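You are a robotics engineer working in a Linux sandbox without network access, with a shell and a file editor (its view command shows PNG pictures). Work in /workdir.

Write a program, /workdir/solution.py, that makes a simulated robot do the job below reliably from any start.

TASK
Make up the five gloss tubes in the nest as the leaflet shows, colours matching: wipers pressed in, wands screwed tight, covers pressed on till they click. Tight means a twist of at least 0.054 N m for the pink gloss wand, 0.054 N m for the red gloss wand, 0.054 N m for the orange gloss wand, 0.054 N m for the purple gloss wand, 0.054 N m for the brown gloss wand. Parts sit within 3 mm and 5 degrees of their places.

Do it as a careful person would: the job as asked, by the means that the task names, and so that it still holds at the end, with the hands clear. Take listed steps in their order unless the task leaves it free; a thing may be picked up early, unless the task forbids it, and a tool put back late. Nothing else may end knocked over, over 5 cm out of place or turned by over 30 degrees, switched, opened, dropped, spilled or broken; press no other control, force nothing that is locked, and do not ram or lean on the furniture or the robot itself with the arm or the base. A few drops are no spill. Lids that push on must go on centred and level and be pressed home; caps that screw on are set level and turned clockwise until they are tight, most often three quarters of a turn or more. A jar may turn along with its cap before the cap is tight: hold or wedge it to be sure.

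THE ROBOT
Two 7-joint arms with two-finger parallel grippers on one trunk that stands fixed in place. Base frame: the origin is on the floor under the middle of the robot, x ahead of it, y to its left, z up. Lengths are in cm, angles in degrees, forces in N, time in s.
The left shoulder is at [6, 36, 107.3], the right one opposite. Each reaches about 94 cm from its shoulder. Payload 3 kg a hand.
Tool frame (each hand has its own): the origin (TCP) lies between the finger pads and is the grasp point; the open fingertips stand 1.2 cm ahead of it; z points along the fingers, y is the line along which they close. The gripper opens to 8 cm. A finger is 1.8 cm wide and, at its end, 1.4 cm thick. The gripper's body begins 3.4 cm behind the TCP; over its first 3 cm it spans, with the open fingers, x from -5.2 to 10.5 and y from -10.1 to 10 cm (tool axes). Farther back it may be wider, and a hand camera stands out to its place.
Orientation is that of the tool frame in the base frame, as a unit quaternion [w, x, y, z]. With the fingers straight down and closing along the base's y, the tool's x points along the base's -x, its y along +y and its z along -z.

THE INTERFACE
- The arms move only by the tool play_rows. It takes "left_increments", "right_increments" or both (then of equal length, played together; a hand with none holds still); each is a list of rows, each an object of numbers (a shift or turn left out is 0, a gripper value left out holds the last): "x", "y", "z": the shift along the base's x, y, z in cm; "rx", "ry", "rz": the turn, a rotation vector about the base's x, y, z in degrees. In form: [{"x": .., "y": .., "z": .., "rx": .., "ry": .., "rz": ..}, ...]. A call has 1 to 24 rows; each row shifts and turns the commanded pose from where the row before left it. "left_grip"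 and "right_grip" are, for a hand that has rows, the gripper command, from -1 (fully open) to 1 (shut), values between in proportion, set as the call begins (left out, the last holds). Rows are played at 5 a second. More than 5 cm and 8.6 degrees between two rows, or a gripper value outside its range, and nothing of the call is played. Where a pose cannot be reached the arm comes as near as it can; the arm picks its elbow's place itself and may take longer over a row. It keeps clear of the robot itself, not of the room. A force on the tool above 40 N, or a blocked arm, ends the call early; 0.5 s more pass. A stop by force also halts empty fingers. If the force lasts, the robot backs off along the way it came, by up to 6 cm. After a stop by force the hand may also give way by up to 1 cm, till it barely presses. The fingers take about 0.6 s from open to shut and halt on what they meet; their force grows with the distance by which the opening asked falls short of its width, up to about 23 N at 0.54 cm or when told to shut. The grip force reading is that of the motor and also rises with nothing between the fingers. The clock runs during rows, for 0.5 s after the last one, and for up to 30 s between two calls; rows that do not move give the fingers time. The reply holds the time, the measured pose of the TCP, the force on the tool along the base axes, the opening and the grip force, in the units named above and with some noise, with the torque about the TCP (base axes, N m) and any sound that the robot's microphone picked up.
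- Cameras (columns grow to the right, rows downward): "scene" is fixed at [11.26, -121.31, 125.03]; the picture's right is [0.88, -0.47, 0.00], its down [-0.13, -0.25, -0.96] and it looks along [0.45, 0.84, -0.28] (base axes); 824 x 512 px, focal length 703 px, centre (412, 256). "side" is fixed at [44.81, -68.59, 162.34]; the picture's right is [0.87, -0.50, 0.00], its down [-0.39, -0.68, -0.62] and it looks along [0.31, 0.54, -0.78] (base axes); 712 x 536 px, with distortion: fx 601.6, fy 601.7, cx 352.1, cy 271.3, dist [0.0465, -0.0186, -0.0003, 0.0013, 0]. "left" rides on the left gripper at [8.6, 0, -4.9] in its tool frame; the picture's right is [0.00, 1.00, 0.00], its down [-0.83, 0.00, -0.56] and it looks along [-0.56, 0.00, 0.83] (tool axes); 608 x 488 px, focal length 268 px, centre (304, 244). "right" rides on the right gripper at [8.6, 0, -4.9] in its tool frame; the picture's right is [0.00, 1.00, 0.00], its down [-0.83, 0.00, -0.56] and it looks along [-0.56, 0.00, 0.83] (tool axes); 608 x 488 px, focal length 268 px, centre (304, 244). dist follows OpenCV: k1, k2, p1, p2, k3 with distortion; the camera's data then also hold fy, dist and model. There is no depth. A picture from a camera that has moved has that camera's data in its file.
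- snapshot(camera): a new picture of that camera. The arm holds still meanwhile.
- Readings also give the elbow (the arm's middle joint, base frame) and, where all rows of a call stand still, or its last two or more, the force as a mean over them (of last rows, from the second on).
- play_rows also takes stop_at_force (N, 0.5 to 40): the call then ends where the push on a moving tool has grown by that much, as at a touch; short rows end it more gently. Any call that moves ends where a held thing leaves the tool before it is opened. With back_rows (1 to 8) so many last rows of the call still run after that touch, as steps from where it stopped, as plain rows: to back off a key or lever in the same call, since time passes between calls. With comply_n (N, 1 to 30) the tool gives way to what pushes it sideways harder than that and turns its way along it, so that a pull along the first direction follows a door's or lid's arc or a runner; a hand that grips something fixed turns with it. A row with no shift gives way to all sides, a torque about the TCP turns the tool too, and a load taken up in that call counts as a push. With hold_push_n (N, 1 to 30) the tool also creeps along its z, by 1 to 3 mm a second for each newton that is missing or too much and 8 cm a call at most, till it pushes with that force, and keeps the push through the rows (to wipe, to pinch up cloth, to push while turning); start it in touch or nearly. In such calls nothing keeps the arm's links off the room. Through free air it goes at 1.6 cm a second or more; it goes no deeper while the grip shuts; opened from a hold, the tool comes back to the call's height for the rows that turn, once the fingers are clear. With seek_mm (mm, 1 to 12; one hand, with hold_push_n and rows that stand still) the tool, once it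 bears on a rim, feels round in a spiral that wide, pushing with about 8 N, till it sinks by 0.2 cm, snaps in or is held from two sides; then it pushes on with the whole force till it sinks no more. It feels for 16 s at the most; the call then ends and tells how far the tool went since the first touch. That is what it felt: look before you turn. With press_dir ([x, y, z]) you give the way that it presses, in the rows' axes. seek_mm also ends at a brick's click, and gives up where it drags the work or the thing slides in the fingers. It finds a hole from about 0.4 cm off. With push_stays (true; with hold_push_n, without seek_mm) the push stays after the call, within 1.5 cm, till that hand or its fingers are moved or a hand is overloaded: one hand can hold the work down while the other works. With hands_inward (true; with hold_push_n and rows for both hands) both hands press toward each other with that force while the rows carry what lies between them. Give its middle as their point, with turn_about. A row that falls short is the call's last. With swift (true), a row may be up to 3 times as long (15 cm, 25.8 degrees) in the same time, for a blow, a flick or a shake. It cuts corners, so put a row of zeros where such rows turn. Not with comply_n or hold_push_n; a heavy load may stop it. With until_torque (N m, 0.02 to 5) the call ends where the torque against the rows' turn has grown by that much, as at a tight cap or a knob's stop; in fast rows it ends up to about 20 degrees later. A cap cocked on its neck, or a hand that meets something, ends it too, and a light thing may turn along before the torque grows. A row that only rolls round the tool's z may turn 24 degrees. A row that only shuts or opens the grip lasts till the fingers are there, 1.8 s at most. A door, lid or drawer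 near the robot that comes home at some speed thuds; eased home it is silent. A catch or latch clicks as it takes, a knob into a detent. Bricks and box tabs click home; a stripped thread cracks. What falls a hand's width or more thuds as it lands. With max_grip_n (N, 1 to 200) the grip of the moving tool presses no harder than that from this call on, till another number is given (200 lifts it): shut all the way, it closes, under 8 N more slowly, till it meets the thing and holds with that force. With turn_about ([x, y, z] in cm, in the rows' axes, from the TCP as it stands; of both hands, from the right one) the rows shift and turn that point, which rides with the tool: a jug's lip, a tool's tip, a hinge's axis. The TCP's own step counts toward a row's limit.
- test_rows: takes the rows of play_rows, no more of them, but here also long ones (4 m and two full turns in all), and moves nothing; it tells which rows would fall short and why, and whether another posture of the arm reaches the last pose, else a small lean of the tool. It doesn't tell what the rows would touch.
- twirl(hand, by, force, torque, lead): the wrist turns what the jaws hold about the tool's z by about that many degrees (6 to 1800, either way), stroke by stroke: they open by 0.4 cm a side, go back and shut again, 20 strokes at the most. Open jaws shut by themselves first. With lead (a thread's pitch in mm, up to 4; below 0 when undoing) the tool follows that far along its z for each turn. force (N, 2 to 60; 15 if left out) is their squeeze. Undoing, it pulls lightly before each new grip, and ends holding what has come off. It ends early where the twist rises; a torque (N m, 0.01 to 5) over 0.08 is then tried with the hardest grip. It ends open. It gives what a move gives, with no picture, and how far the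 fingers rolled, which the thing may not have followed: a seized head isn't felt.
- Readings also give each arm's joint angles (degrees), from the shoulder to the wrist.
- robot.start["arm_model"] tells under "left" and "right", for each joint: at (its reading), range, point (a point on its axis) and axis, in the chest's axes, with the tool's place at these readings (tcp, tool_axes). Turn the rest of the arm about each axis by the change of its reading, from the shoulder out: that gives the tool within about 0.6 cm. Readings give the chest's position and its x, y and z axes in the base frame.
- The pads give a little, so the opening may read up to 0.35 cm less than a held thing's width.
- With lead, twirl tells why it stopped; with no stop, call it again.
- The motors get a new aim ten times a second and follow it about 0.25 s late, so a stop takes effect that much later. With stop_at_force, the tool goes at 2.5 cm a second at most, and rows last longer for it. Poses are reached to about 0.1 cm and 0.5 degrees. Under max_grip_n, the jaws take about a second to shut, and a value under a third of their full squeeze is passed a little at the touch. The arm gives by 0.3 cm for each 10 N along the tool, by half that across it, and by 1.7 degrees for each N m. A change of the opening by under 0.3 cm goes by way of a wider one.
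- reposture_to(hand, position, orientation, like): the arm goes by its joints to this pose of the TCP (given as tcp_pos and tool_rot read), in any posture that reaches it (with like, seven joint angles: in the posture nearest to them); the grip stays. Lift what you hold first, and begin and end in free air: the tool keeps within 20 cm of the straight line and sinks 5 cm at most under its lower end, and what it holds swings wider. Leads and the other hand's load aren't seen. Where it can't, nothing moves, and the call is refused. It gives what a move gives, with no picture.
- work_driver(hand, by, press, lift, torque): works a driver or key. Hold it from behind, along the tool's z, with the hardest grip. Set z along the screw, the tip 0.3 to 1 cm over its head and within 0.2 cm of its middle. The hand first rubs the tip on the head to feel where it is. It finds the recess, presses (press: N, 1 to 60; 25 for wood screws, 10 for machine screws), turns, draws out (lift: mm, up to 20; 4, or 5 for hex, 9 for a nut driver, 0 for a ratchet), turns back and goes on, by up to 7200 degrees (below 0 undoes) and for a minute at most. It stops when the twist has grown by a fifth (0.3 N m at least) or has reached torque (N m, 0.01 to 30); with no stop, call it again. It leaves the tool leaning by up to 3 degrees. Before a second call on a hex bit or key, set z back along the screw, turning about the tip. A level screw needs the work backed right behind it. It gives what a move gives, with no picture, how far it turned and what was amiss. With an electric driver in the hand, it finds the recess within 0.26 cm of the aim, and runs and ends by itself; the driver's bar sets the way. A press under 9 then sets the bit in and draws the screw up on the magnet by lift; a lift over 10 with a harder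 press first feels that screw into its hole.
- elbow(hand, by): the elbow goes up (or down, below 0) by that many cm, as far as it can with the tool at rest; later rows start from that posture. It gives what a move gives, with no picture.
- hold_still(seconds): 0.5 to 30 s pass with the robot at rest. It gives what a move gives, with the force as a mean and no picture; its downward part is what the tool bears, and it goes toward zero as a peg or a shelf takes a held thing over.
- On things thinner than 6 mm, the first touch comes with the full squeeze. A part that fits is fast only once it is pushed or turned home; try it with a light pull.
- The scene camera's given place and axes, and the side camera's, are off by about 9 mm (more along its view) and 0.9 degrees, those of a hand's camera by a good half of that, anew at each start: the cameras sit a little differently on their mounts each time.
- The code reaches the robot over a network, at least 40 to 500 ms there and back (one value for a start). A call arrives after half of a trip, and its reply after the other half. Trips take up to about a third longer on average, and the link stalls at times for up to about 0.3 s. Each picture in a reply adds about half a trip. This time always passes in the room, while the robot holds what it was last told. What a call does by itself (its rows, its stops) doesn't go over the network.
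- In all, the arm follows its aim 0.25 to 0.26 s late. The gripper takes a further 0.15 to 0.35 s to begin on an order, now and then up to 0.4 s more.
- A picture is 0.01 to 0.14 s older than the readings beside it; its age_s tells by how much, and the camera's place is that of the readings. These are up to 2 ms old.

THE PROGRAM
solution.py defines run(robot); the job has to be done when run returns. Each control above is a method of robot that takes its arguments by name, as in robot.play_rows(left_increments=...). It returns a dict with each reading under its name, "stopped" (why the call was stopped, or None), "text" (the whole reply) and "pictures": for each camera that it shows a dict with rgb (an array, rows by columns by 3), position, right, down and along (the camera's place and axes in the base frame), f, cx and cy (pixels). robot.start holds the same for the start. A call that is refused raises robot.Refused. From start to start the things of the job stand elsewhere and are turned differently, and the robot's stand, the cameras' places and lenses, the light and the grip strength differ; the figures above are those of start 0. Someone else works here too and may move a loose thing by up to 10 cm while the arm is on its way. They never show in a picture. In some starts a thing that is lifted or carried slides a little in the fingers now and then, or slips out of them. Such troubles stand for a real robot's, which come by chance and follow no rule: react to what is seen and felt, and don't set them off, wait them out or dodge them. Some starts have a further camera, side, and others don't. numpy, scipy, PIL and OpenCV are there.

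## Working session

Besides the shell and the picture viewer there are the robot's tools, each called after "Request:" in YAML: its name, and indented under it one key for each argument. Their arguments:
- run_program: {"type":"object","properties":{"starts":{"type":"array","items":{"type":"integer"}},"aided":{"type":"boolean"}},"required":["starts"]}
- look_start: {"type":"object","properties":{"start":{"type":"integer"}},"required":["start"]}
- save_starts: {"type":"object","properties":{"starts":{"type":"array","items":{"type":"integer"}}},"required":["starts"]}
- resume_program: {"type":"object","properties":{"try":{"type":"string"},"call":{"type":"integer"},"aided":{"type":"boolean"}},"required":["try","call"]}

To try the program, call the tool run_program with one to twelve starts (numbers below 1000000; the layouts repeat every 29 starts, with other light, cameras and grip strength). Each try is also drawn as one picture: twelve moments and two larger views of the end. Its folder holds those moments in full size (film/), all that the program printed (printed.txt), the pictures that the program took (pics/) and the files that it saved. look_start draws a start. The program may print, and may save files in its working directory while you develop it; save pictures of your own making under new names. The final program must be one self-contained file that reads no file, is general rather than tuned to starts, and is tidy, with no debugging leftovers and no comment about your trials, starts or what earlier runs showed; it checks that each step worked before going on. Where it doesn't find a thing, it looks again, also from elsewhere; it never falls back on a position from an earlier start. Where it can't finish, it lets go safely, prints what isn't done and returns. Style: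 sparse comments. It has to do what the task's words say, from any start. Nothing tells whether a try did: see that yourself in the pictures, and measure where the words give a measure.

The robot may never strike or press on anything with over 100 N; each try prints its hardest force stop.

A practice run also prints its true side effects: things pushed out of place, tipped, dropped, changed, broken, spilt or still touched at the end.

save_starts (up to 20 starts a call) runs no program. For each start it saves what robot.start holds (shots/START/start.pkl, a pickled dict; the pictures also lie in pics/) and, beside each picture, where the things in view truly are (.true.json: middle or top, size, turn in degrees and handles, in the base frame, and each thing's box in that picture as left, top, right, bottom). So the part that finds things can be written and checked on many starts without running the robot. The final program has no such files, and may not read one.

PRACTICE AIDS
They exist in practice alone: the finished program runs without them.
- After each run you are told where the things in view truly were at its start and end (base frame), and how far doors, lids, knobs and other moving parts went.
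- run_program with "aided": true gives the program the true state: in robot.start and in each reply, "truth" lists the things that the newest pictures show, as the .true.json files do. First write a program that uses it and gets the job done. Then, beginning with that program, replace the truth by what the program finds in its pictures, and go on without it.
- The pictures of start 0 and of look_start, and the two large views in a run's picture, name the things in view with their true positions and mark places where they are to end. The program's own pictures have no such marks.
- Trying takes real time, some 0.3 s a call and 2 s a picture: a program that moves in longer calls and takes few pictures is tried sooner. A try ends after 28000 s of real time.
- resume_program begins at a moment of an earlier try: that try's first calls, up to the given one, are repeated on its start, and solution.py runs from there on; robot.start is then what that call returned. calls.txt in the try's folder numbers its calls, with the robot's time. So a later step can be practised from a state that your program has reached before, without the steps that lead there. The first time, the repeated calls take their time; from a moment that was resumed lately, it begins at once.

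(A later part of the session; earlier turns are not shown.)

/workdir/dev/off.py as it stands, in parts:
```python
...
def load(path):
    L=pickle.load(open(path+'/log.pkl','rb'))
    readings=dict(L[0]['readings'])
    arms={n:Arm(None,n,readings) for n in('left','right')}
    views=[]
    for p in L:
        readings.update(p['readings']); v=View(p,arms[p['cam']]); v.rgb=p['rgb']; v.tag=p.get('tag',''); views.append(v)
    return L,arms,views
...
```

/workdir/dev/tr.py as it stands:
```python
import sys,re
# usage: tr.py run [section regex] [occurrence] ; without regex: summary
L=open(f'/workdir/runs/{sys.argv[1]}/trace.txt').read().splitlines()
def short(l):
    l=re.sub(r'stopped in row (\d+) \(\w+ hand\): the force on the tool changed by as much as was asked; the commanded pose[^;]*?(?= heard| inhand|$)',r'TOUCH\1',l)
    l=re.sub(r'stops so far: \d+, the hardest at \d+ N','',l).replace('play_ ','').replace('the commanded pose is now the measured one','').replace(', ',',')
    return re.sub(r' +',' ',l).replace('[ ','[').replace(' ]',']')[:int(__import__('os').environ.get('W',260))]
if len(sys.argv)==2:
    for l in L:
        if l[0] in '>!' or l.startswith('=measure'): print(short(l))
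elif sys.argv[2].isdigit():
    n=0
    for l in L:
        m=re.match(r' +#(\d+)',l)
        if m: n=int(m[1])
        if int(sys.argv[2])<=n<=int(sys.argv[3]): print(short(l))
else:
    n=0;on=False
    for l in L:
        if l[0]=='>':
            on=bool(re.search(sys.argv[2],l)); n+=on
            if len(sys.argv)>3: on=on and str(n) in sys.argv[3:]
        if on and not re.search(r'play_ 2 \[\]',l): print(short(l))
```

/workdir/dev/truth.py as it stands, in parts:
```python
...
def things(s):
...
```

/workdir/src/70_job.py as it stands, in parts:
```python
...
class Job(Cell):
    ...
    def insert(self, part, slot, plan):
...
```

View /workdir/runs/013_start6/film.png

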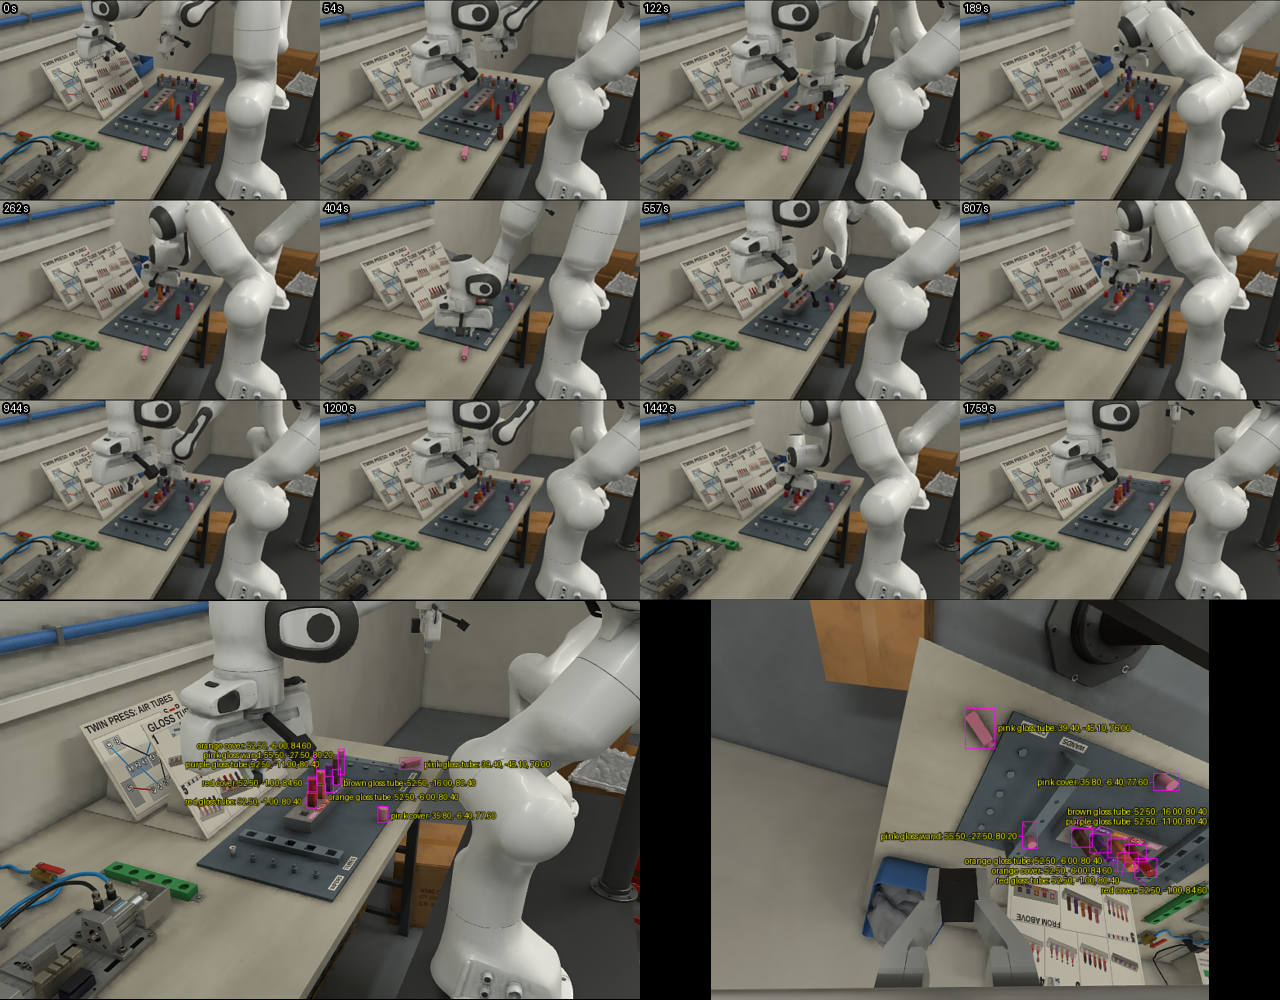

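```bash
cd /workdir && W=200 python dev/tr.py 013_start6 "(pick|insert) pink tube" 2 3 | head -60
```

```text
>pick pink tube right cost 14.0 from [40.52 -1.07 77.58] 495 45 to [51.75 3.96 81.72] 0 -45
 #281 t439.7 l 19 [] [38.05 49.91 110.59] -20.2 0.2 F[-0.9,0.9,-0.1] T0.01 o2.86 
 #283 t445.7 r 24 [0.275] [47.45 -16.04 91.75] 119.7 -0.0 F[0.2,-0.5,0.3] T-0.01 o2.87 
 #284 t448.6 r 11 [0.275] [40.69 -0.88 93.16] 135.0 44.9 F[-0.3,-0.3,0.1] T0.01 o2.87 
 #285 pic 49
 #287 t451.3 r 6 [0.275] [40.36 -0.93 86.7] 135.0 44.8 F[0.5,-0.2,-0.4] T0.02 o2.87 
 #288 pic 50
=measure pink tube True agree 0.76 at [43.95 -4.56 76.62] 314.9 -89.6 moved [-0.16 0.09 -0.22] -0.1 err [-0.06 -0.04 -0.26]
 #289 t453.2 r 3 [] [40.37 -1.04 86.51] 135.0 44.8 F[-0.4,0.4,-0.5] T-0.02 o2.87 
 #290 t457.8 r 19 [5] [40.44 -1.36 77.83] 134.9 44.6 F[-0.4,-0.6,-0.9] T0.0 o2.87 
 #291 t459.4 r 4 [5] [40.42 -0.8 77.4] 134.8 44.9 F[-0.2,0.4,1.1] T0.01 o2.87 
 #295 t465.2 r 6 [200,1.0] [40.35 -0.98 77.43] 134.9 44.6 F[-0.5,0.1,1.1] T-0.03 o1.96 
 #296 pic 51
 #297 t467.6 r 6 [] [40.31 -1.03 78.67] 135.1 44.8 F[-0.7,-0.6,0.4] T0.0 o1.96 inhand [-0.22 -0.01 0.22] tilt 90
 #298 t470.0 r 8 [] [40.31 -1.07 86.93] 134.7 44.6 F[0.6,0.4,-0.2] T0.01 o1.96 inhand [-0.22 0.02 0.15] tilt 90
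>insert pink tube 0 right cost 14.0 from [40.52 -1.07 77.58] 495 45 to [51.75 3.96 81.72] 0 -45
 #300 t475.8 r 24 [] [47.58 -15.96 91.76] 0.6 -0.1 F[0.2,0.2,-0.7] T0.01 o1.96 inhand [-0.15 -0.03 0.17] tilt 45
 #301 t478.4 r 9 [] [58.6 3.86 90.39] 0.3 -44.8 F[0.8,-0.1,-0.7] T0.01 o1.96 inhand [-0.19 0.04 0.19] tilt 1
 #302 pic 52
 #304 t481.9 r 6 [] [51.86 4.08 90.37] -0.1 -45.2 F[0.1,0.5,-0.3] T-0.01 o1.96 inhand [-0.23 0.02 0.11] tilt 0
 #305 pic 53
 #306 t485.5 r 12 [4] [51.8 3.9 84.94] 0.0 -45.4 F[0.5,-0.3,-0.9] T-0.05 o1.96 inhand [-0.25 -0. 0.16] tilt 0
 #315 t496.4 r 4 [4] [51.77 4.07 84.5] -0.0 -44.9 F[-1.1,0.4,-0.3] T0.0 o1.96 inhand [-0.18 0.03 0.17] tilt 1
 #317 pic 54
 #318 t499.8 r 9 [2.5] [51.63 4.1 84.24] -0.1 -44.9 F[-0.2,-0.2,-0.7] T0.03 o1.96 TOUCH5 inhand [-0.25 0. 0.18] tilt 1
 #319 t501.4 r 4 [] [51.64 4.11 84.85] -0.1 -44.9 F[-1.0,0.1,0.0] T-0.03 o1.96 inhand [-0.27 -0.01 0.18] tilt 1
 #320 t502.6 r 2 [4] [51.76 3.99 84.98] 0.0 -45.1 F[0.7,0.0,-1.5] T0.0 o1.96 inhand [-0.17 0.01 0.17] tilt 0
 #321 t504.1 r 4 [4] [51.7 3.98 84.48] -0.0 -44.9 F[0.0,-0.4,0.1] T0.01 o1.96 inhand [-0.19 0.02 0.2] tilt 1
 #323 pic 55
 #324 t507.4 r 9 [2.5] [51.72 4.01 84.23] -0.1 -45.0 F[0.8,-0.4,0.1] T0.02 o1.96 TOUCH4 inhand [-0.24 -0.01 0.18] tilt 0
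 #325 t508.9 r 4 [] [51.75 4.06 84.98] -0.1 -44.9 F[0.0,-0.7,-0.4] T0.0 o1.96 inhand [-0.23 0.04 0.09] tilt 1
 #326 t510.1 r 2 [4] [51.56 3.95 84.94] -0.1 -44.9 F[-0.2,0.1,-0.1] T0.0 o1.96 inhand [-0.21 0.05 0.13] tilt 1
 #331 t516.4 r 4 [4] [51.53 3.92 84.52] 0.3 -45.0 F[-0.4,-0.7,0.5] T0.01 o1.96 inhand [-0.24 -0.02 0.19] tilt 1
 #334 pic 56
 #335 t521.3 r 10 [2.5] [51.62 3.91 84.23] -0.2 -45.0 F[-0.2,-0.1,0.5] T0.0 o1.96 TOUCH7 inhand [-0.24 -0.01 0.18] tilt 0
 #336 t522.9 r 4 [] [51.59 3.98 84.87] -0.2 -45.0 F[0.3,-0.2,-1.0] T-0.01 o1.96 inhand [-0.18 0.02 0.2] tilt 0
 #337 t524.0 r 2 [4] [51.66 4.06 84.88] 0.1 -45.0 F[0.0,-0.2,-0.5] T0.0 o1.96 inhand [-0.17 0.04 0.17] tilt 0
 #339 t526.8 r 4 [4] [51.62 4.19 84.59] 0.1 -45.0 F[0.4,0.0,-0.1] T-0.02 o1.96 inhand [-0.21 0.01 0.21] tilt 0
 #342 pic 57
 #343 t531.3 r 9 [2.5] [51.67 4.12 84.2] -0.4 -45.0 F[-0.3,-0.1,-0.3] T0.02 o1.96 TOUCH5 inhand [-0.19 -0.02 0.17] tilt 0
 #344 t532.9 r 4 [] [51.68 4.11 84.83] -0.4 -45.0 F[-0.9,-0.1,-0.5] T0.0 o1.96 inhand [-0.21 -0.01 0.15] tilt 0
 #345 t534.0 r 2 [4] [51.66 3.89 84.92] 0.1 -45.0 F[-0.7,-0.2,0.2] T0.0 o1.96 inhand [-0.19 0.01 0.15] tilt 0
 #346 t535.4 r 3 [4] [51.67 3.9 84.58] 0.1 -45.0 F[0.0,0.2,-0.6] T0.02 o1.96 inhand [-0.17 -0. 0.18] tilt 0
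 #347 pic 58
 #348 t538.1 r 10 [2.5] [51.62 3.96 84.21] 0.1 -45.0 F[0.8,-0.1,0.5] T0.0 o1.96 TOUCH7 inhand [-0.23 0.04 0.19] tilt 0
 #349 t539.7 r 4 [] [51.64 3.92 84.88] 0.1 -45.0 F[-0.4,0.6,-0.1] T-0.01 o1.96 inhand [-0.22 -0.02 0.23] tilt 0
 #350 t540.8 r 2 [4] [51.84 4.02 84.87] 0.1 -45.0 F[0.7,1.6,0.1] T0.02 o1.96 inhand [-0.29 -0.02 0.17] tilt 0
 #351 t542.2 r 3 [4] [51.87 4.03 84.62] 0.1 -45.0 F[-1.4,-0.1,0.0] T-0.04 o1.96 inhand [-0.2 -0.03 0.15] tilt 0
 #359 pic 59
 #360 t552.9 r 10 [2.5] [51.87 4.04 84.17] 0.1 -45.0 F[1.0,-0.1,0.5] T0.0 o1.96 TOUCH7 inhand [-0.24 -0.04 0.12] tilt 0
 #361 t554.5 r 4 [] [51.88 4.02 84.99] 0.1 -45.0 F[1.0,0.1,-0.4] T0.01 o1.96 inhand [-0.19 -0.02 0.18] tilt 0
 #362 t555.7 r 2 [4] [51.44 4.08 84.96] 0.1 -45.0 F[-0.5,0.7,-0.6] T-0.03 o1.96 inhand [-0.28 0.02 0.17] tilt 0
 #365 t559.6 r 4 [4] [51.55 3.99 84.56] 0.2 -45.0 F[-0.4,1.2,-0.1] T0.02 o1.96 inhand [-0.21 0.01 0.11] tilt 0
 #371 pic 60
 #372 t568.0 r 10 [2.5] [51.51 3.95 84.21] -0.3 -44.6 F[0.0,0.3,0.3] T0.01 o1.96 TOUCH7 inhand [-0.21 0.05 0.18] tilt 1
 #373 t569.5 r 4 [] [51.37 4.03 84.95] -0.3 -44.7 F[0.1,1.0,-0.4] T-0.02 o1.96 inhand [-0.21 -0.03 0.13] tilt 1
!insert pink tube 0: it would not go in
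```

```bash
cd /workdir && W=200 python dev/tr.py 013_start21 "(pick|insert) brown tube" 1 2 | head -40
```

```text
>pick brown tube left cost 0.2 from [75.28 22.51 80.8] 319 0 to [62.46 -5.99 81.6] 270 0
 #57 t98.9 r 24 [] [38.04 -50.03 110.36] 20.0 0.2 F[0.3,-0.5,0.4] T-0.01 o2.96 
 #58 t99.8 r 1 [] [38.05 -50.02 110.37] 20.0 0.2 F[-0.1,0.3,0.5] T0.02 o2.96 
 #60 t104.5 l 19 [0.275] [80.95 17.85 86.54] -40.3 0.3 F[-0.5,0.3,1.0] T-0.01 o2.9 
 #61 pic 18
 #63 t106.9 l 6 [0.275] [75.3 22.76 86.53] -40.7 -0.0 F[-0.3,-0.2,0.1] T0.01 o2.9 
 #64 pic 19
=measure brown tube True agree 0.89 at [75.27 22.51 75.9] 52.1 0.0 moved [-0.01 -0. -0.] 2.7 err [-0.03 0.01 -0.]
 #65 t108.5 l 3 [] [75.25 22.61 86.52] -38.3 -0.0 F[0.6,0.2,-0.2] T0.01 o2.9 
 #66 t111.6 l 12 [5] [75.11 22.3 81.41] -37.9 -0.1 F[-0.2,0.1,0.0] T0.01 o2.9 
 #67 t113.2 l 5 [5] [75.24 22.51 80.72] -37.9 -0.1 F[0.8,-0.9,0.2] T-0.01 o2.9 
 #68 t115.5 l 6 [200,1.0] [75.24 22.51 80.73] -37.9 -0.1 F[0.4,0.1,0.5] T0.0 o1.94 
 #69 pic 20
 #70 t117.7 l 6 [] [75.36 22.57 82.01] -37.9 0.1 F[-0.2,0.0,-0.1] T0.0 o1.94 inhand [0.05 -0.03 0.02] tilt 0
 #71 t120.0 l 8 [] [75.35 22.65 90.06] -37.9 0.1 F[0.0,-0.7,-1.4] T0.0 o1.94 inhand [0.05 -0.01 -0.03] tilt 0
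>insert brown tube 4 left cost 0.2 from [75.28 22.51 80.8] 319 0 to [62.46 -5.99 81.6] 270 0
 #73 t123.6 l 14 [] [62.45 -12.88 90.08] -89.9 -0.0 F[-0.4,-0.3,0.2] T0.03 o1.94 inhand [-0. 0.05 -0.05] tilt 1
 #74 pic 21
 #76 t125.9 l 6 [] [62.42 -6.22 90.09] -89.9 -0.2 F[-1.1,0.0,-0.1] T-0.02 o1.94 inhand [0.05 -0.02 0.04] tilt 1
 #77 pic 22
 #78 t129.3 l 12 [4] [62.5 -5.89 84.75] -89.9 -0.2 F[0.1,-0.2,0.3] T0.02 o1.94 inhand [-0.02 -0. -0.02] tilt 1
 #87 t139.4 l 4 [4] [62.51 -6. 84.35] -90.3 -0.5 F[0.1,-0.5,-1.1] T0.0 o1.94 inhand [-0.03 -0.01 -0.02] tilt 0
 #89 pic 23
 #90 t142.9 l 9 [2.5] [62.55 -5.96 83.74] -89.8 -0.1 F[0.2,0.1,-0.3] T0.01 o1.94 TOUCH7 inhand [0.01 -0.05 -0.01] tilt 0
 #91 t144.3 l 4 [] [62.49 -6.03 84.85] -89.8 -0.2 F[-0.3,0.6,-0.5] T0.02 o1.94 inhand [0.04 0.01 -0.02] tilt 1
 #92 t145.4 l 2 [4] [62.38 -6.08 84.75] -90.3 0.1 F[-0.5,-0.2,-0.1] T0.01 o1.94 inhand [-0. 0.02 -0.02] tilt 1
 #94 t148.0 l 4 [4] [62.54 -6.1 84.27] -89.8 -0.1 F[0.2,0.2,-0.2] T-0.01 o1.94 inhand [-0.03 -0.04 0.06] tilt 0
 #101 pic 24
 #102 t157.5 l 10 [2.5] [62.46 -5.98 83.53] -90.2 -0.1 F[0.4,0.8,-0.5] T0.03 o1.94 TOUCH10 inhand [-0.01 0.04 0.] tilt 0
 #103 t159.1 l 5 [] [62.5 -5.91 84.8] -90.2 -0.1 F[0.1,0.8,0.3] T0.01 o1.94 inhand [0.06 0. 0.03] tilt 0
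 #104 t160.2 l 2 [4] [62.51 -5.94 84.7] -90.2 -0.1 F[0.4,-0.1,0.3] T0.0 o1.94 inhand [0.03 -0.01 0.03] tilt 0
 #113 t170.2 l 3 [4] [62.41 -5.92 84.42] -90.2 -0.0 F[-0.4,-0.4,-0.1] T-0.01 o1.94 inhand [0.06 -0.01 0.01] tilt 0
 #116 pic 25
 #117 t175.0 l 9 [2.5] [62.46 -5.93 83.65] -90.2 -0.0 F[-0.6,-0.6,-0.2] T-0.02 o1.94 TOUCH8 inhand [0.05 0.04 -0.02] tilt 0
 #118 t176.7 l 5 [] [62.55 -5.89 84.74] -90.2 -0.0 F[0.3,0.3,0.0] T0.01 o1.94 inhand [-0.01 0.05 -0.01] tilt 0
 #119 t177.8 l 2 [4] [62.61 -5.99 84.85] -90.2 -0.0 F[-0.4,1.2,-0.1] T0.0 o1.94 inhand [-0.01 -0.01 -0.02] tilt 0
 #127 t186.7 l 4 [4] [62.59 -5.86 84.25] -89.5 -0.4 F[0.1,0.6,0.3] T-0.02 o1.94 inhand [0.01 0.01 -0.02] tilt 0
 #135 pic 26
 #136 t197.1 l 10 [2.5] [62.57 -6.04 83.86] -89.9 -0.4 F[-0.1,0.8,-0.4] T0.04 o1.94 TOUCH9 inhand [0.03 0.03 -0.03] tilt 0
 #137 t198.6 l 4 [] [62.51 -5.95 84.73] -89.9 -0.4 F[-0.4,0.7,0.0] T0.0 o1.94 inhand [0.02 -0.01 0.] tilt 0
```

```bash
cd /workdir && W=230 python dev/tr.py 013_start6 "(insert|screw) red wand" | head -40; W=200 python dev/tr.py 013_start6 "(insert|press) (white wiper)" 1 2; W=200 python dev/tr.py 013_start6 "(insert|press) (red cover)"; cat > /tmp/a.py <<'E'
import pickle
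for s in (6,18):
    L=pickle.load(open(f'/workdir/runs/013_start{s}/log.pkl','rb'))
    for t in L[-1]['readings']['truth']:
        if 'tube' in t['name']: print(t)
E
python /tmp/a.py
```

```text
>insert red wand 1 left cost 0.9 from [40.48 -27.5 83.4] 255 0 to [52.47 -1.01 84.99] 270 0
 #778 t1342.4 l 10 [] [52.43 -8.02 92.89] -90.2 -0.3 F[0.0,-0.6,-0.4] T0.02 o1.73 inhand [-0.1 0.07 0.03] tilt 1
 #779 pic 115
 #781 t1345.1 l 6 [] [52.68 -0.96 93.47] -90.2 -0.0 F[0.3,-0.2,-0.8] T-0.01 o1.73 inhand [-0.02 0.02 0.05] tilt 0
 #782 pic 116
=measure white wiper True agree 0.83 at [52.48 -1. 83.19] 270.0 0.0 moved [0.01 0.02 -0.] 0.0 
 #783 t1347.3 l 5 [4] [52.38 -1.08 91.83] -90.2 -0.0 F[-0.1,-0.1,-0.8] T0.02 o1.73 inhand [-0.04 0.02 -0.01] tilt 0
 #786 t1351.2 l 4 [4] [52.54 -1.04 91.56] -89.6 0.2 F[0.5,-0.2,-0.3] T-0.02 o1.73 inhand [-0.09 0.06 0.05] tilt 1
 #791 pic 117
 #792 t1358.9 l 9 [2.5] [52.41 -0.92 90.84] -90.2 -0.3 F[-0.2,-0.7,-0.4] T-0.02 o1.73 inhand [0. -0.01 0.08] tilt 0
 #793 t1363.7 l 20 [4] [52.36 -1.26 85.28] -90.2 -0.3 F[0.5,0.0,-0.7] T-0.03 o1.73 inhand [-0.04 -0.06 0.04] tilt 0
 #794 t1365.5 l 8 [2.5] [52.56 -1.07 85.01] -89.6 -0.4 F[0.1,0.6,0.0] T0.02 o1.73 TOUCH5 inhand [-0.05 -0.06 0.01] tilt 0
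 #795 t1367.9 l 6 [200,0.32499999999999996] [52.57 -1.07 85.01] -89.6 0.1 F[-0.4,0.2,0.2] T0.01 o2.71 
 #796 t1369.4 l 4 [] [52.5 -1.06 87.97] -89.7 0.0 F[0.2,-0.1,0.2] T-0.03 o2.71 
>screw red wand 
 #798 t1371.5 l 5 [0.32499999999999996] [52.65 -1.09 87.91] -89.7 -0.2 F[-0.4,-0.4,-0.2] T0.0 o2.71 
 #799 t1374.1 l 9 [5] [52.39 -1.01 85.02] -89.7 0.2 F[-0.9,0.0,-0.3] T0.0 o2.71 
 #808 t1441.9 l twirl 0 [1000,15,0.08,2.5] [52.48 -0.94 84.54] -89.8 0.3 F[0.3,-1.1,-0.1] T0.01 o2.86 fingers rolled: 715.0 strokes: 7 stopped: the twist at the wrist rose to the torque asked for 
 #809 t1443.9 l 6 [200,0.32499999999999996] [52.48 -0.95 84.54] -89.8 0.3 F[0.0,-0.4,-0.3] T0.03 o2.66 
 #810 t1445.3 l 3 [] [52.51 -1.01 84.54] -83.4 -0.2 F[0.1,0.2,-0.2] T0.01 o2.66 
 #811 t1448.0 l 6 [12,1.0] [52.51 -1.01 84.55] -83.4 -0.2 F[0.4,-0.1,0.5] T-0.03 o1.77 
 #812 t1449.6 l 4 [] [52.48 -0.98 84.56] -87.9 0.1 F[0.1,-0.1,-0.4] T0.07 o1.77 
 #813 t1451.2 l 4 [] [52.47 -1.01 84.55] -92.1 0.1 F[1.4,0.4,0.2] T0.09 o1.77 
 #814 t1452.7 l 4 [] [52.46 -1.03 84.55] -96.6 0.0 F[0.8,-0.2,0.7] T0.12 o1.8 
 #815 t1454.3 l 4 [] [52.5 -0.98 84.53] -101.0 -0.3 F[1.0,0.4,2.7] T0.1 o1.83 
 #816 t1455.9 l 4 [] [52.43 -0.97 84.53] -105.8 0.2 F[2.1,0.5,1.0] T0.12 o1.8 
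 #817 t1457.4 l 4 [] [52.45 -0.98 84.53] -110.4 -0.0 F[1.1,0.1,0.3] T0.09 o1.8 
 #818 t1459.8 l 6 [200,0.32499999999999996] [52.45 -0.98 84.53] -110.4 0.1 F[-0.6,-0.2,-0.8] T0.03 o2.7 
 #819 t1461.4 l 4 [] [52.48 -1.02 87.44] -110.4 -0.0 F[0.5,0.0,-0.1] T0.0 o2.7 
 #820 pic 118
>insert white wiper 4 right cost 0.1 from [45.49 23.46 79.12] 90 0 to [52.51 -16. 85.27] 75 0
 #398 t612.8 r 13 [] [54. -9.3 87.37] 75.3 -0.3 F[-0.1,0.1,0.5] T-0.02 o1.2 
 #399 pic 64
 #401 t615.5 r 6 [] [52.56 -16.09 87.5] 74.9 -0.2 F[-0.7,-0.1,-0.7] T-0.02 o1.2 
 #402 pic 65
=measure brown tube True agree 0.89 at [52.51 -16. 76.64] 89.9 0.0 moved [-0. 0. -0.] -0.1 err [0.01 0. -0.06]
 #403 t617.3 r 3 [4] [52.63 -15.91 86.74] 74.9 -0.2 F[-0.8,0.6,0.6] T0.01 o1.2 
 #412 t628.2 r 4 [4] [52.55 -16.03 86.33] 75.3 0.1 F[-0.2,0.1,0.1] T-0.05 o1.2 
 #421 pic 66
 #422 t640.2 r 10 [2.5] [52.43 -16.05 86.02] 74.9 -0.2 F[0.0,0.4,-0.6] T0.0 o1.2 TOUCH7
 #423 t641.8 r 4 [] [52.44 -16.03 86.72] 74.9 -0.2 F[-0.6,-0.4,0.2] T0.01 o1.2 
 #424 t642.9 r 2 [4] [52.47 -15.9 86.82] 74.9 -0.2 F[-0.2,-0.3,0.2] T-0.01 o1.2 
 #427 t646.8 r 4 [4] [52.54 -15.93 86.38] 74.9 -0.2 F[1.1,-0.1,-0.2] T0.01 o1.2 
 #428 pic 67
 #429 t649.8 r 9 [2.5] [52.47 -16.01 85.53] 74.9 -0.2 F[0.5,-0.4,-0.2] T0.01 o1.2 
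 #430 t651.6 r 7 [2.5] [52.55 -15.89 85.36] 74.9 -0.6 F[-0.3,-1.1,-0.4] T-0.01 o1.2 TOUCH5
 #431 t653.8 r 6 [200,0.44999999999999996] [52.55 -15.89 85.36] 74.9 -0.6 F[0.4,-0.9,0.2] T-0.01 o2.23 
 #432 t655.2 r 3 [] [52.42 -15.91 86.91] 74.9 -0.2 F[0.1,-0.6,-1.0] T-0.02 o2.23 
>press white wiper 
 #434 t657.2 r 5 [1.0] [52.62 -15.95 86.66] 74.9 -0.2 F[0.6,-0.4,0.7] T-0.01 o0.0 
 #435 t659.2 r 6 [200,1.0] [52.62 -15.95 86.66] 74.9 -0.2 F[0.3,-0.3,-0.5] T0.02 o0.0 
 #437 t664.0 r 24 [8] [52.58 -15.92 85.49] 74.9 0.1 F[0.9,-0.4,1.0] T0.05 o0.0 heard: snap TOUCH14
 #438 t665.3 r 3 [] [52.47 -16.08 85.84] 74.9 -0.2 F[0.0,-0.1,-0.4] T0.03 o0.0 
 #439 t666.7 r 3 [] [52.43 -15.98 86.74] 74.9 0.1 F[0.4,0.2,-1.0] T0.01 o0.0 
 #440 pic 68
>insert red cover 1 right cost 0.8 from [63.08 -11.02 78.16] 150 0 to [52.48 -1. 85.14] 75 0
 #981 t1711.5 r 14 [] [54.07 5.83 89.53] 74.8 -0.0 F[0.3,-0.4,-0.3] T-0.01 o2.14 inhand [-0.01 -0.04 0.05] tilt 0
 #982 pic 143
 #984 t1714.1 r 6 [] [52.43 -1.01 89.76] 75.5 -0.0 F[1.1,-0.4,-0.4] T0.04 o2.14 inhand [0.01 0.03 0.02] tilt 0
 #985 pic 144
=measure red wand True agree 0.57 at [52.48 -1. 77.34] 270.0 0.0 moved [0.01 -0. -0.] 0.0 err [-0.02 0. -0.06]
 #986 t1716.4 r 5 [4] [52.66 -0.96 87.84] 74.9 -0.0 F[0.4,1.4,-0.4] T-0.02 o2.14 inhand [0.08 -0.02 0.04] tilt 0
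 #992 t1723.6 r 3 [4] [52.49 -0.92 87.59] 75.4 -0.0 F[1.1,0.6,-0.3] T0.02 o2.14 inhand [0.03 -0. 0.09] tilt 0
 #998 pic 145
 #999 t1732.4 r 9 [2.5] [52.52 -1.03 86.65] 75.1 0.3 F[-0.4,0.4,-0.5] T0.03 o2.14 inhand [0.04 0.03 0.03] tilt 0
 #1000 t1734.2 r 5 [4] [52.48 -0.92 85.49] 75.2 0.3 F[-0.4,0.5,0.0] T0.0 o2.14 inhand [0.04 -0.01 0.09] tilt 0
 #1001 t1736.1 r 8 [2.5] [52.49 -0.97 85.17] 74.6 -0.0 F[-0.4,-0.1,-0.3] T0.02 o2.14 heard: snap TOUCH6 inhand [-0.02 -0.02 0.11] tilt 0
 #1002 t1738.3 r 6 [200,0.23750000000000004] [52.49 -0.97 85.18] 74.7 -0.0 F[-0.4,0.3,0.0] T-0.02 o3.04 
 #1003 t1740.1 r 5 [] [52.48 -0.96 88.79] 74.7 -0.4 F[-0.1,-0.2,-1.1] T-0.04 o3.04 
>press red cover 
 #1005 t1742.5 r 5 [1.0] [52.58 -0.98 88.64] 74.7 0.3 F[-0.6,0.2,0.2] T0.0 o0.0 
 #1006 t1744.5 r 6 [200,1.0] [52.58 -0.98 88.64] 74.7 0.3 F[0.2,0.0,-0.1] T-0.01 o0.0 
 #1008 t1749.0 r 24 [8] [52.5 -0.92 87.56] 74.7 -0.0 F[0.5,-0.3,0.1] T0.02 o0.0 TOUCH13
 #1009 t1750.4 r 3 [] [52.55 -1.01 87.79] 74.7 -0.1 F[1.1,1.0,0.2] T-0.04 o0.0 
 #1010 t1751.8 r 3 [] [52.43 -1.02 88.69] 74.7 -0.0 F[-0.5,-0.3,0.2] T-0.02 o0.0 
 #1011 pic 146
 #1013 t1756.9 r 18 [] [37.54 -49.94 110.11] 20.2 0.2 F[-0.3,-0.1,0.5] T-0.03 o0.0 
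 #1014 t1758.5 r repos 0 [[38.01,-49.99,110.31],[0.0,-0.17364817766693036,0.9848077530122081,0.0],[23.0,-2.4,5.4,131.7,0.3,50.7,28.2]] [38.02 -50. 110.28] 19.9 0.1 F[0.6,-0.1,-0.1] T-0.03 o0.0 
{'name': 'pink gloss tube', 'centre': [39.4, -45.1, 76.0], 'size': [2.0, 2.0, 7.4], 'yaw': -34.0, 'tilt': 90, 'foot_top_z': [75.0, 77.0]}
{'name': 'red gloss tube', 'centre': [52.5, -1.0, 80.4], 'size': [2.0, 2.0, 7.4], 'yaw': 179.0, 'tilt': 0, 'foot_top_z': [76.7, 84.1]}
{'name': 'orange gloss tube', 'centre': [52.5, -6.0, 80.4], 'size': [2.0, 2.0, 7.4], 'yaw': 90.0, 'tilt': 0, 'foot_top_z': [76.7, 84.1]}
{'name': 'purple gloss tube', 'centre': [52.5, -11.0, 80.4], 'size': [2.0, 2.0, 7.4], 'yaw': 180.0, 'tilt': 0, 'foot_top_z': [76.7, 84.1]}
{'name': 'brown gloss tube', 'centre': [52.5, -16.0, 80.4], 'size': [2.0, 2.0, 7.4], 'yaw': 0.0, 'tilt': 0, 'foot_top_z': [76.7, 84.1]}
{'name': 'pink gloss tube', 'centre': [57.5, -1.0, 80.4], 'size': [2.0, 2.0, 7.4], 'yaw': 0.0, 'tilt': 0, 'foot_top_z': [76.7, 84.1]}
{'name': 'red gloss tube', 'centre': [57.5, -6.0, 80.4], 'size': [2.0, 2.0, 7.4], 'yaw': 90.0, 'tilt': 0, 'foot_top_z': [76.7, 84.1]}
{'name': 'orange gloss tube', 'centre': [74.9, 0.6, 77.3], 'size': [2.0, 2.0, 7.4], 'yaw': 90.0, 'tilt': 68, 'foot_top_z': [75.0, 79.7]}
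{'name': 'purple gloss tube', 'centre': [57.5, -16.0, 80.4], 'size': [2.0, 2.0, 7.4], 'yaw': 0.0, 'tilt': 0, 'foot_top_z': [76.7, 84.1]}
{'name': 'brown gloss tube', 'centre': [57.5, -21.0, 80.4], 'size': [2.0, 2.0, 7.4], 'yaw': 89.0, 'tilt': 0, 'foot_top_z': [76.7, 84.1]}
```

```bash
cd /workdir && cat dev/truth.py; cat > /tmp/a.py <<'E'
import sys; sys.path.insert(0,'/workdir/dev')
from truth import things
for s in range(29):
    T=things(s)
    T=T if isinstance(T,list) else list(T.values())
    r=[t for t in T if t['name']=='red gloss wand'][0]['centre']
    b=(r[0]+10,r[1]+21.5)
    o=[(t['name'].replace(' gloss',''),round(t['centre'][0]-b[0],1),round(t['centre'][1]-b[1],1),t['centre'][2],t['yaw'],t['tilt']) for t in T if t['tilt']>2]
    if o: print(s,b,o)
E
python /tmp/a.py; cat dev/t_plan.py; cat dev/t_id.py; cat dev/t_shape.py
```

```text
import pickle, json, glob, sys
import numpy as np
def things(s):
    out=[]
    for f in glob.glob(f'/workdir/shots/{s}/pics/*.true.json'):
        j=json.load(open(f))
        for t in j['things']:
            t={k:v for k,v in t.items() if k!='box'}
            if t not in out: out.append(t)
        for k in j:
            if k not in('things','time_s'): print(k,j[k])
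    return sorted(out,key=lambda t:(t['name'].split()[-1],t['name'],t.get('centre')))
if __name__=='__main__':
    for s in map(int,sys.argv[1:]):
        d=pickle.load(open(f'/workdir/shots/{s}/start.pkl','rb'))
        print('==',s,d['left_tcp_pos'],d['right_tcp_pos'],d['chest position'],d['chest axes'])
        for t in things(s): print('  ',*t.values())
0 (70.5, -11.0) [('pink cover', 19.7, -31.2, 76.1, -86.0, 90)]
6 (50.5, -6.0) [('pink tube', -9.6, 40.9, 76.0, 90.0, 90)]
10 (60.5, 4.0) [('red tube', 6.2, 40.3, 76.0, -89.0, 90)]
14 (65.5, -1.0) [('orange tube', -11.9, 42.1, 76.0, -25.0, 90)]
15 (65.5, -11.0) [('pink tube', 19.0, -0.2, 78.1, 178.0, 51)]
18 (55.5, -11.0) [('orange cover', -10.2, -36.7, 76.1, -180.0, 90), ('orange tube', 19.0, 11.6, 78.1, 90.0, 52)]
20 (65.5, -16.0) [('pink tube', 19.0, 4.7, 78.1, -93.0, 51)]
24 (60.5, -6.0) [('orange cover', -17.0, -36.3, 76.1, -42.0, 90)]
25 (55.5, -11.0) [('orange cover', -17.7, -18.7, 76.1, -90.0, 90)]
28 (50.5, -6.0) [('pink cover', -17.7, -24.8, 76.1, -90.0, 90)]
exec(open('/workdir/dev/off.py').read())
class R: pass
for s in map(int,sys.argv[1:]):
    L,arms,views,b=prepared(s); balance_white(views,b)
    r=R(); r.start=L[0]['readings']; j=Job(r); j.arms=list(arms.values()); j.board=b
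    t=time.time(); j.identify(views); print('==',s,b.pos,'missing',[str(p) for p in j.parts if not p.pose],round(time.time()-t,1))
    T={t['name'].replace(' gloss',''):t for t in true_things(L)}
    for p in j.parts:
        if p.pose and str(p) in T:
            e=p.pose.out(UP*p.kind.length/2)-T[str(p)]['centre']
            if np.abs(e).max()>.14 or abs(p.pose.lean-T[str(p)]['tilt'])>3: print('   ERR',p,e,p.pose.lean)
    for kind in(TUBE,WIPER,WAND,COVER):
        line=''
        for slot in range(4,-1,-1):
            colour='white' if kind is WIPER else list(COLOURS)[slot]
            spare=[p for p in j.parts if p.kind is kind and p.colour==colour and p.slot is None and p.pose]
            if not spare: continue
            t=time.time()
            for k in range(2):
                plan,part=min([(j.plan(p,j.seat(kind,slot),slot),p) for p in spare],key=lambda a:a[0].cost if a[0] else 1e9)
                direct=bool(plan)
                if not plan: plan=j.plan_stopover(part,slot)
                if not plan: line+=' NONE'; break
                a,c=plan.source.carrier(plan.held),plan.target.carrier(plan.held)
                line+=f' {plan.arm.name[0]}{plan.cost:.1f}({wrap(a.yaw):.0f},{a.lean:.0f}>{wrap(c.yaw):.0f},{c.lean:.0f})'
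                part.pose=plan.target
                if direct: part.slot=slot; break
            line+=f' {time.time()-t:.0f}s |'
        print('  ',kind.name,line)
exec(open('/workdir/dev/off.py').read())
class R: pass
for s in map(int,sys.argv[1:]):
    L,arms,views,b=prepared(s); balance_white(views,b)
    r=R(); r.start=L[0]['readings']; j=Job(r); j.arms=list(arms.values()); j.board=b
    t=time.time(); j.identify(views[2:]); print('==',s,'missing',[str(p) for p in j.parts if not p.pose],round(time.time()-t,1))
    T={t['name'].replace(' gloss',''):t for t in true_things(L)}
    o=''; ch=''
    for p in j.parts:
        if not p.pose: continue
        bl=j.blockers(p); vs=best_views(views,p.middle,bl)
        o+=f'{agreement(p,vs,bl)*100:.0f} '
        if p.kind is COVER: band_end_down(p,vs,bl); o+=f'({p.pose.lean:.0f}:{DEBUG[-1]:.0f}) '
        if p.colour in('orange','brown'):
            P=p.pose.out(p.kind.middle+(p.kind.solids[0]-p.kind.middle)*np.random.rand(20,len(p.kind.solids[0]),3)).reshape(-1,3)
            ch+=f'{np.percentile(np.concatenate([v.hsv_at(P)[1:].prod(0) for v in vs]),75):.2f} '
        if str(p) in T:
            e=p.pose.out(UP*p.kind.length/2)-T[str(p)]['centre']
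            if np.abs(e).max()>.14 or abs(p.pose.lean-T[str(p)]['tilt'])>3: print('   ERR',p,e,p.pose.lean)
    print('  ',o,'|',ch)
exec(open('/workdir/dev/off.py').read())
import collections
D=collections.defaultdict(list); ims=[]
for run in sys.argv[1:]:
    g=Log(run); I=g.find('^pick'); 
    for i in I:
        if not g.L[i]['held']: continue
        vs=[g.view(k) for k in range(i-4,i) if g.L[k]['tag']==g.L[i]['tag'] and not g.L[k]['held']]
        j=g.job(i); tool=g.view(i).tool
        p=min([q for q in j.parts if str(q)==g.L[i]['held'][0] and q.pose],key=lambda q:np.linalg.norm(q.middle-tool.pos)); bl=j.blockers(p)
        if not p.pose.plumb: continue
        p.pose=p.pose.raised(75.9-j.board.pos[2]); p=fit_part(p,vs,bl,freedom_of(p),(.15,.08))
        if p.kind is WIPER and len(ims)<4: ims+=[show_fit(v,p,bl,25,8) for v in vs]
        for v in vs:
            for m in(measure_outline,measure_rims):
                P,px,n=m(v,p,bl,.1)
                if not len(P): continue
                W=p.pose.out(P); r=((px-v.project(W))*n).sum(1)
                out=unit(P*(1,1,0))@p.pose.axes.T; k=((v.project(W+.01*out)-v.project(W))*n).sum(1)/.01
                for a,b,c,w in zip(P,r,k,W):
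                    if abs(c)<.6*v.focal/np.linalg.norm(w-v.eye): continue
                    rad=np.hypot(*a[:2]); key=(p.kind.name,m.__name__[8:],round(rad,1),'top' if abs(a[2]-p.kind.length)<.01 or (p.kind is TUBE and abs(a[2]-6.2)<.01) else 'bot' if a[2]<.01 else 'side')
                    if p.kind is TUBE and rad>1:
                        e=p.pose.into(v.eye); ang=abs(wrap(math.degrees(math.atan2(e[1],e[0])),90)); key=(*key[:2],'body',key[3],'face' if ang<15 else 'diag')
                        c=np.sign(c)*np.linalg.norm([((v.project(w+.01*e_)-v.project(w))*n[np.argmax((P==a).all(1))]).sum()/.01 for e_ in np.eye(3)])
                    D[key].append(b/c)
for k in sorted(D,key=str): print(*k,len(D[k]),np.percentile(D[k],[25,50,75]).round(3).tolist())
g=Log(sys.argv[1])
for tag,kind in(('insert white','tube'),('insert .* wand','wiper'),('insert .* cover','wand')):
    I=g.find(tag); slot=int(g.L[I[0]]['tag'][-1]); j=g.job(I[2]); p=j.column(slot)[-1]
    ims+=[show_fit(g.view(i),p,j.blockers(*j.column(slot)),*((25,8) if kind=='wiper' else (50,4))) for i in I[:2]]
mont(ims,4,1)
```

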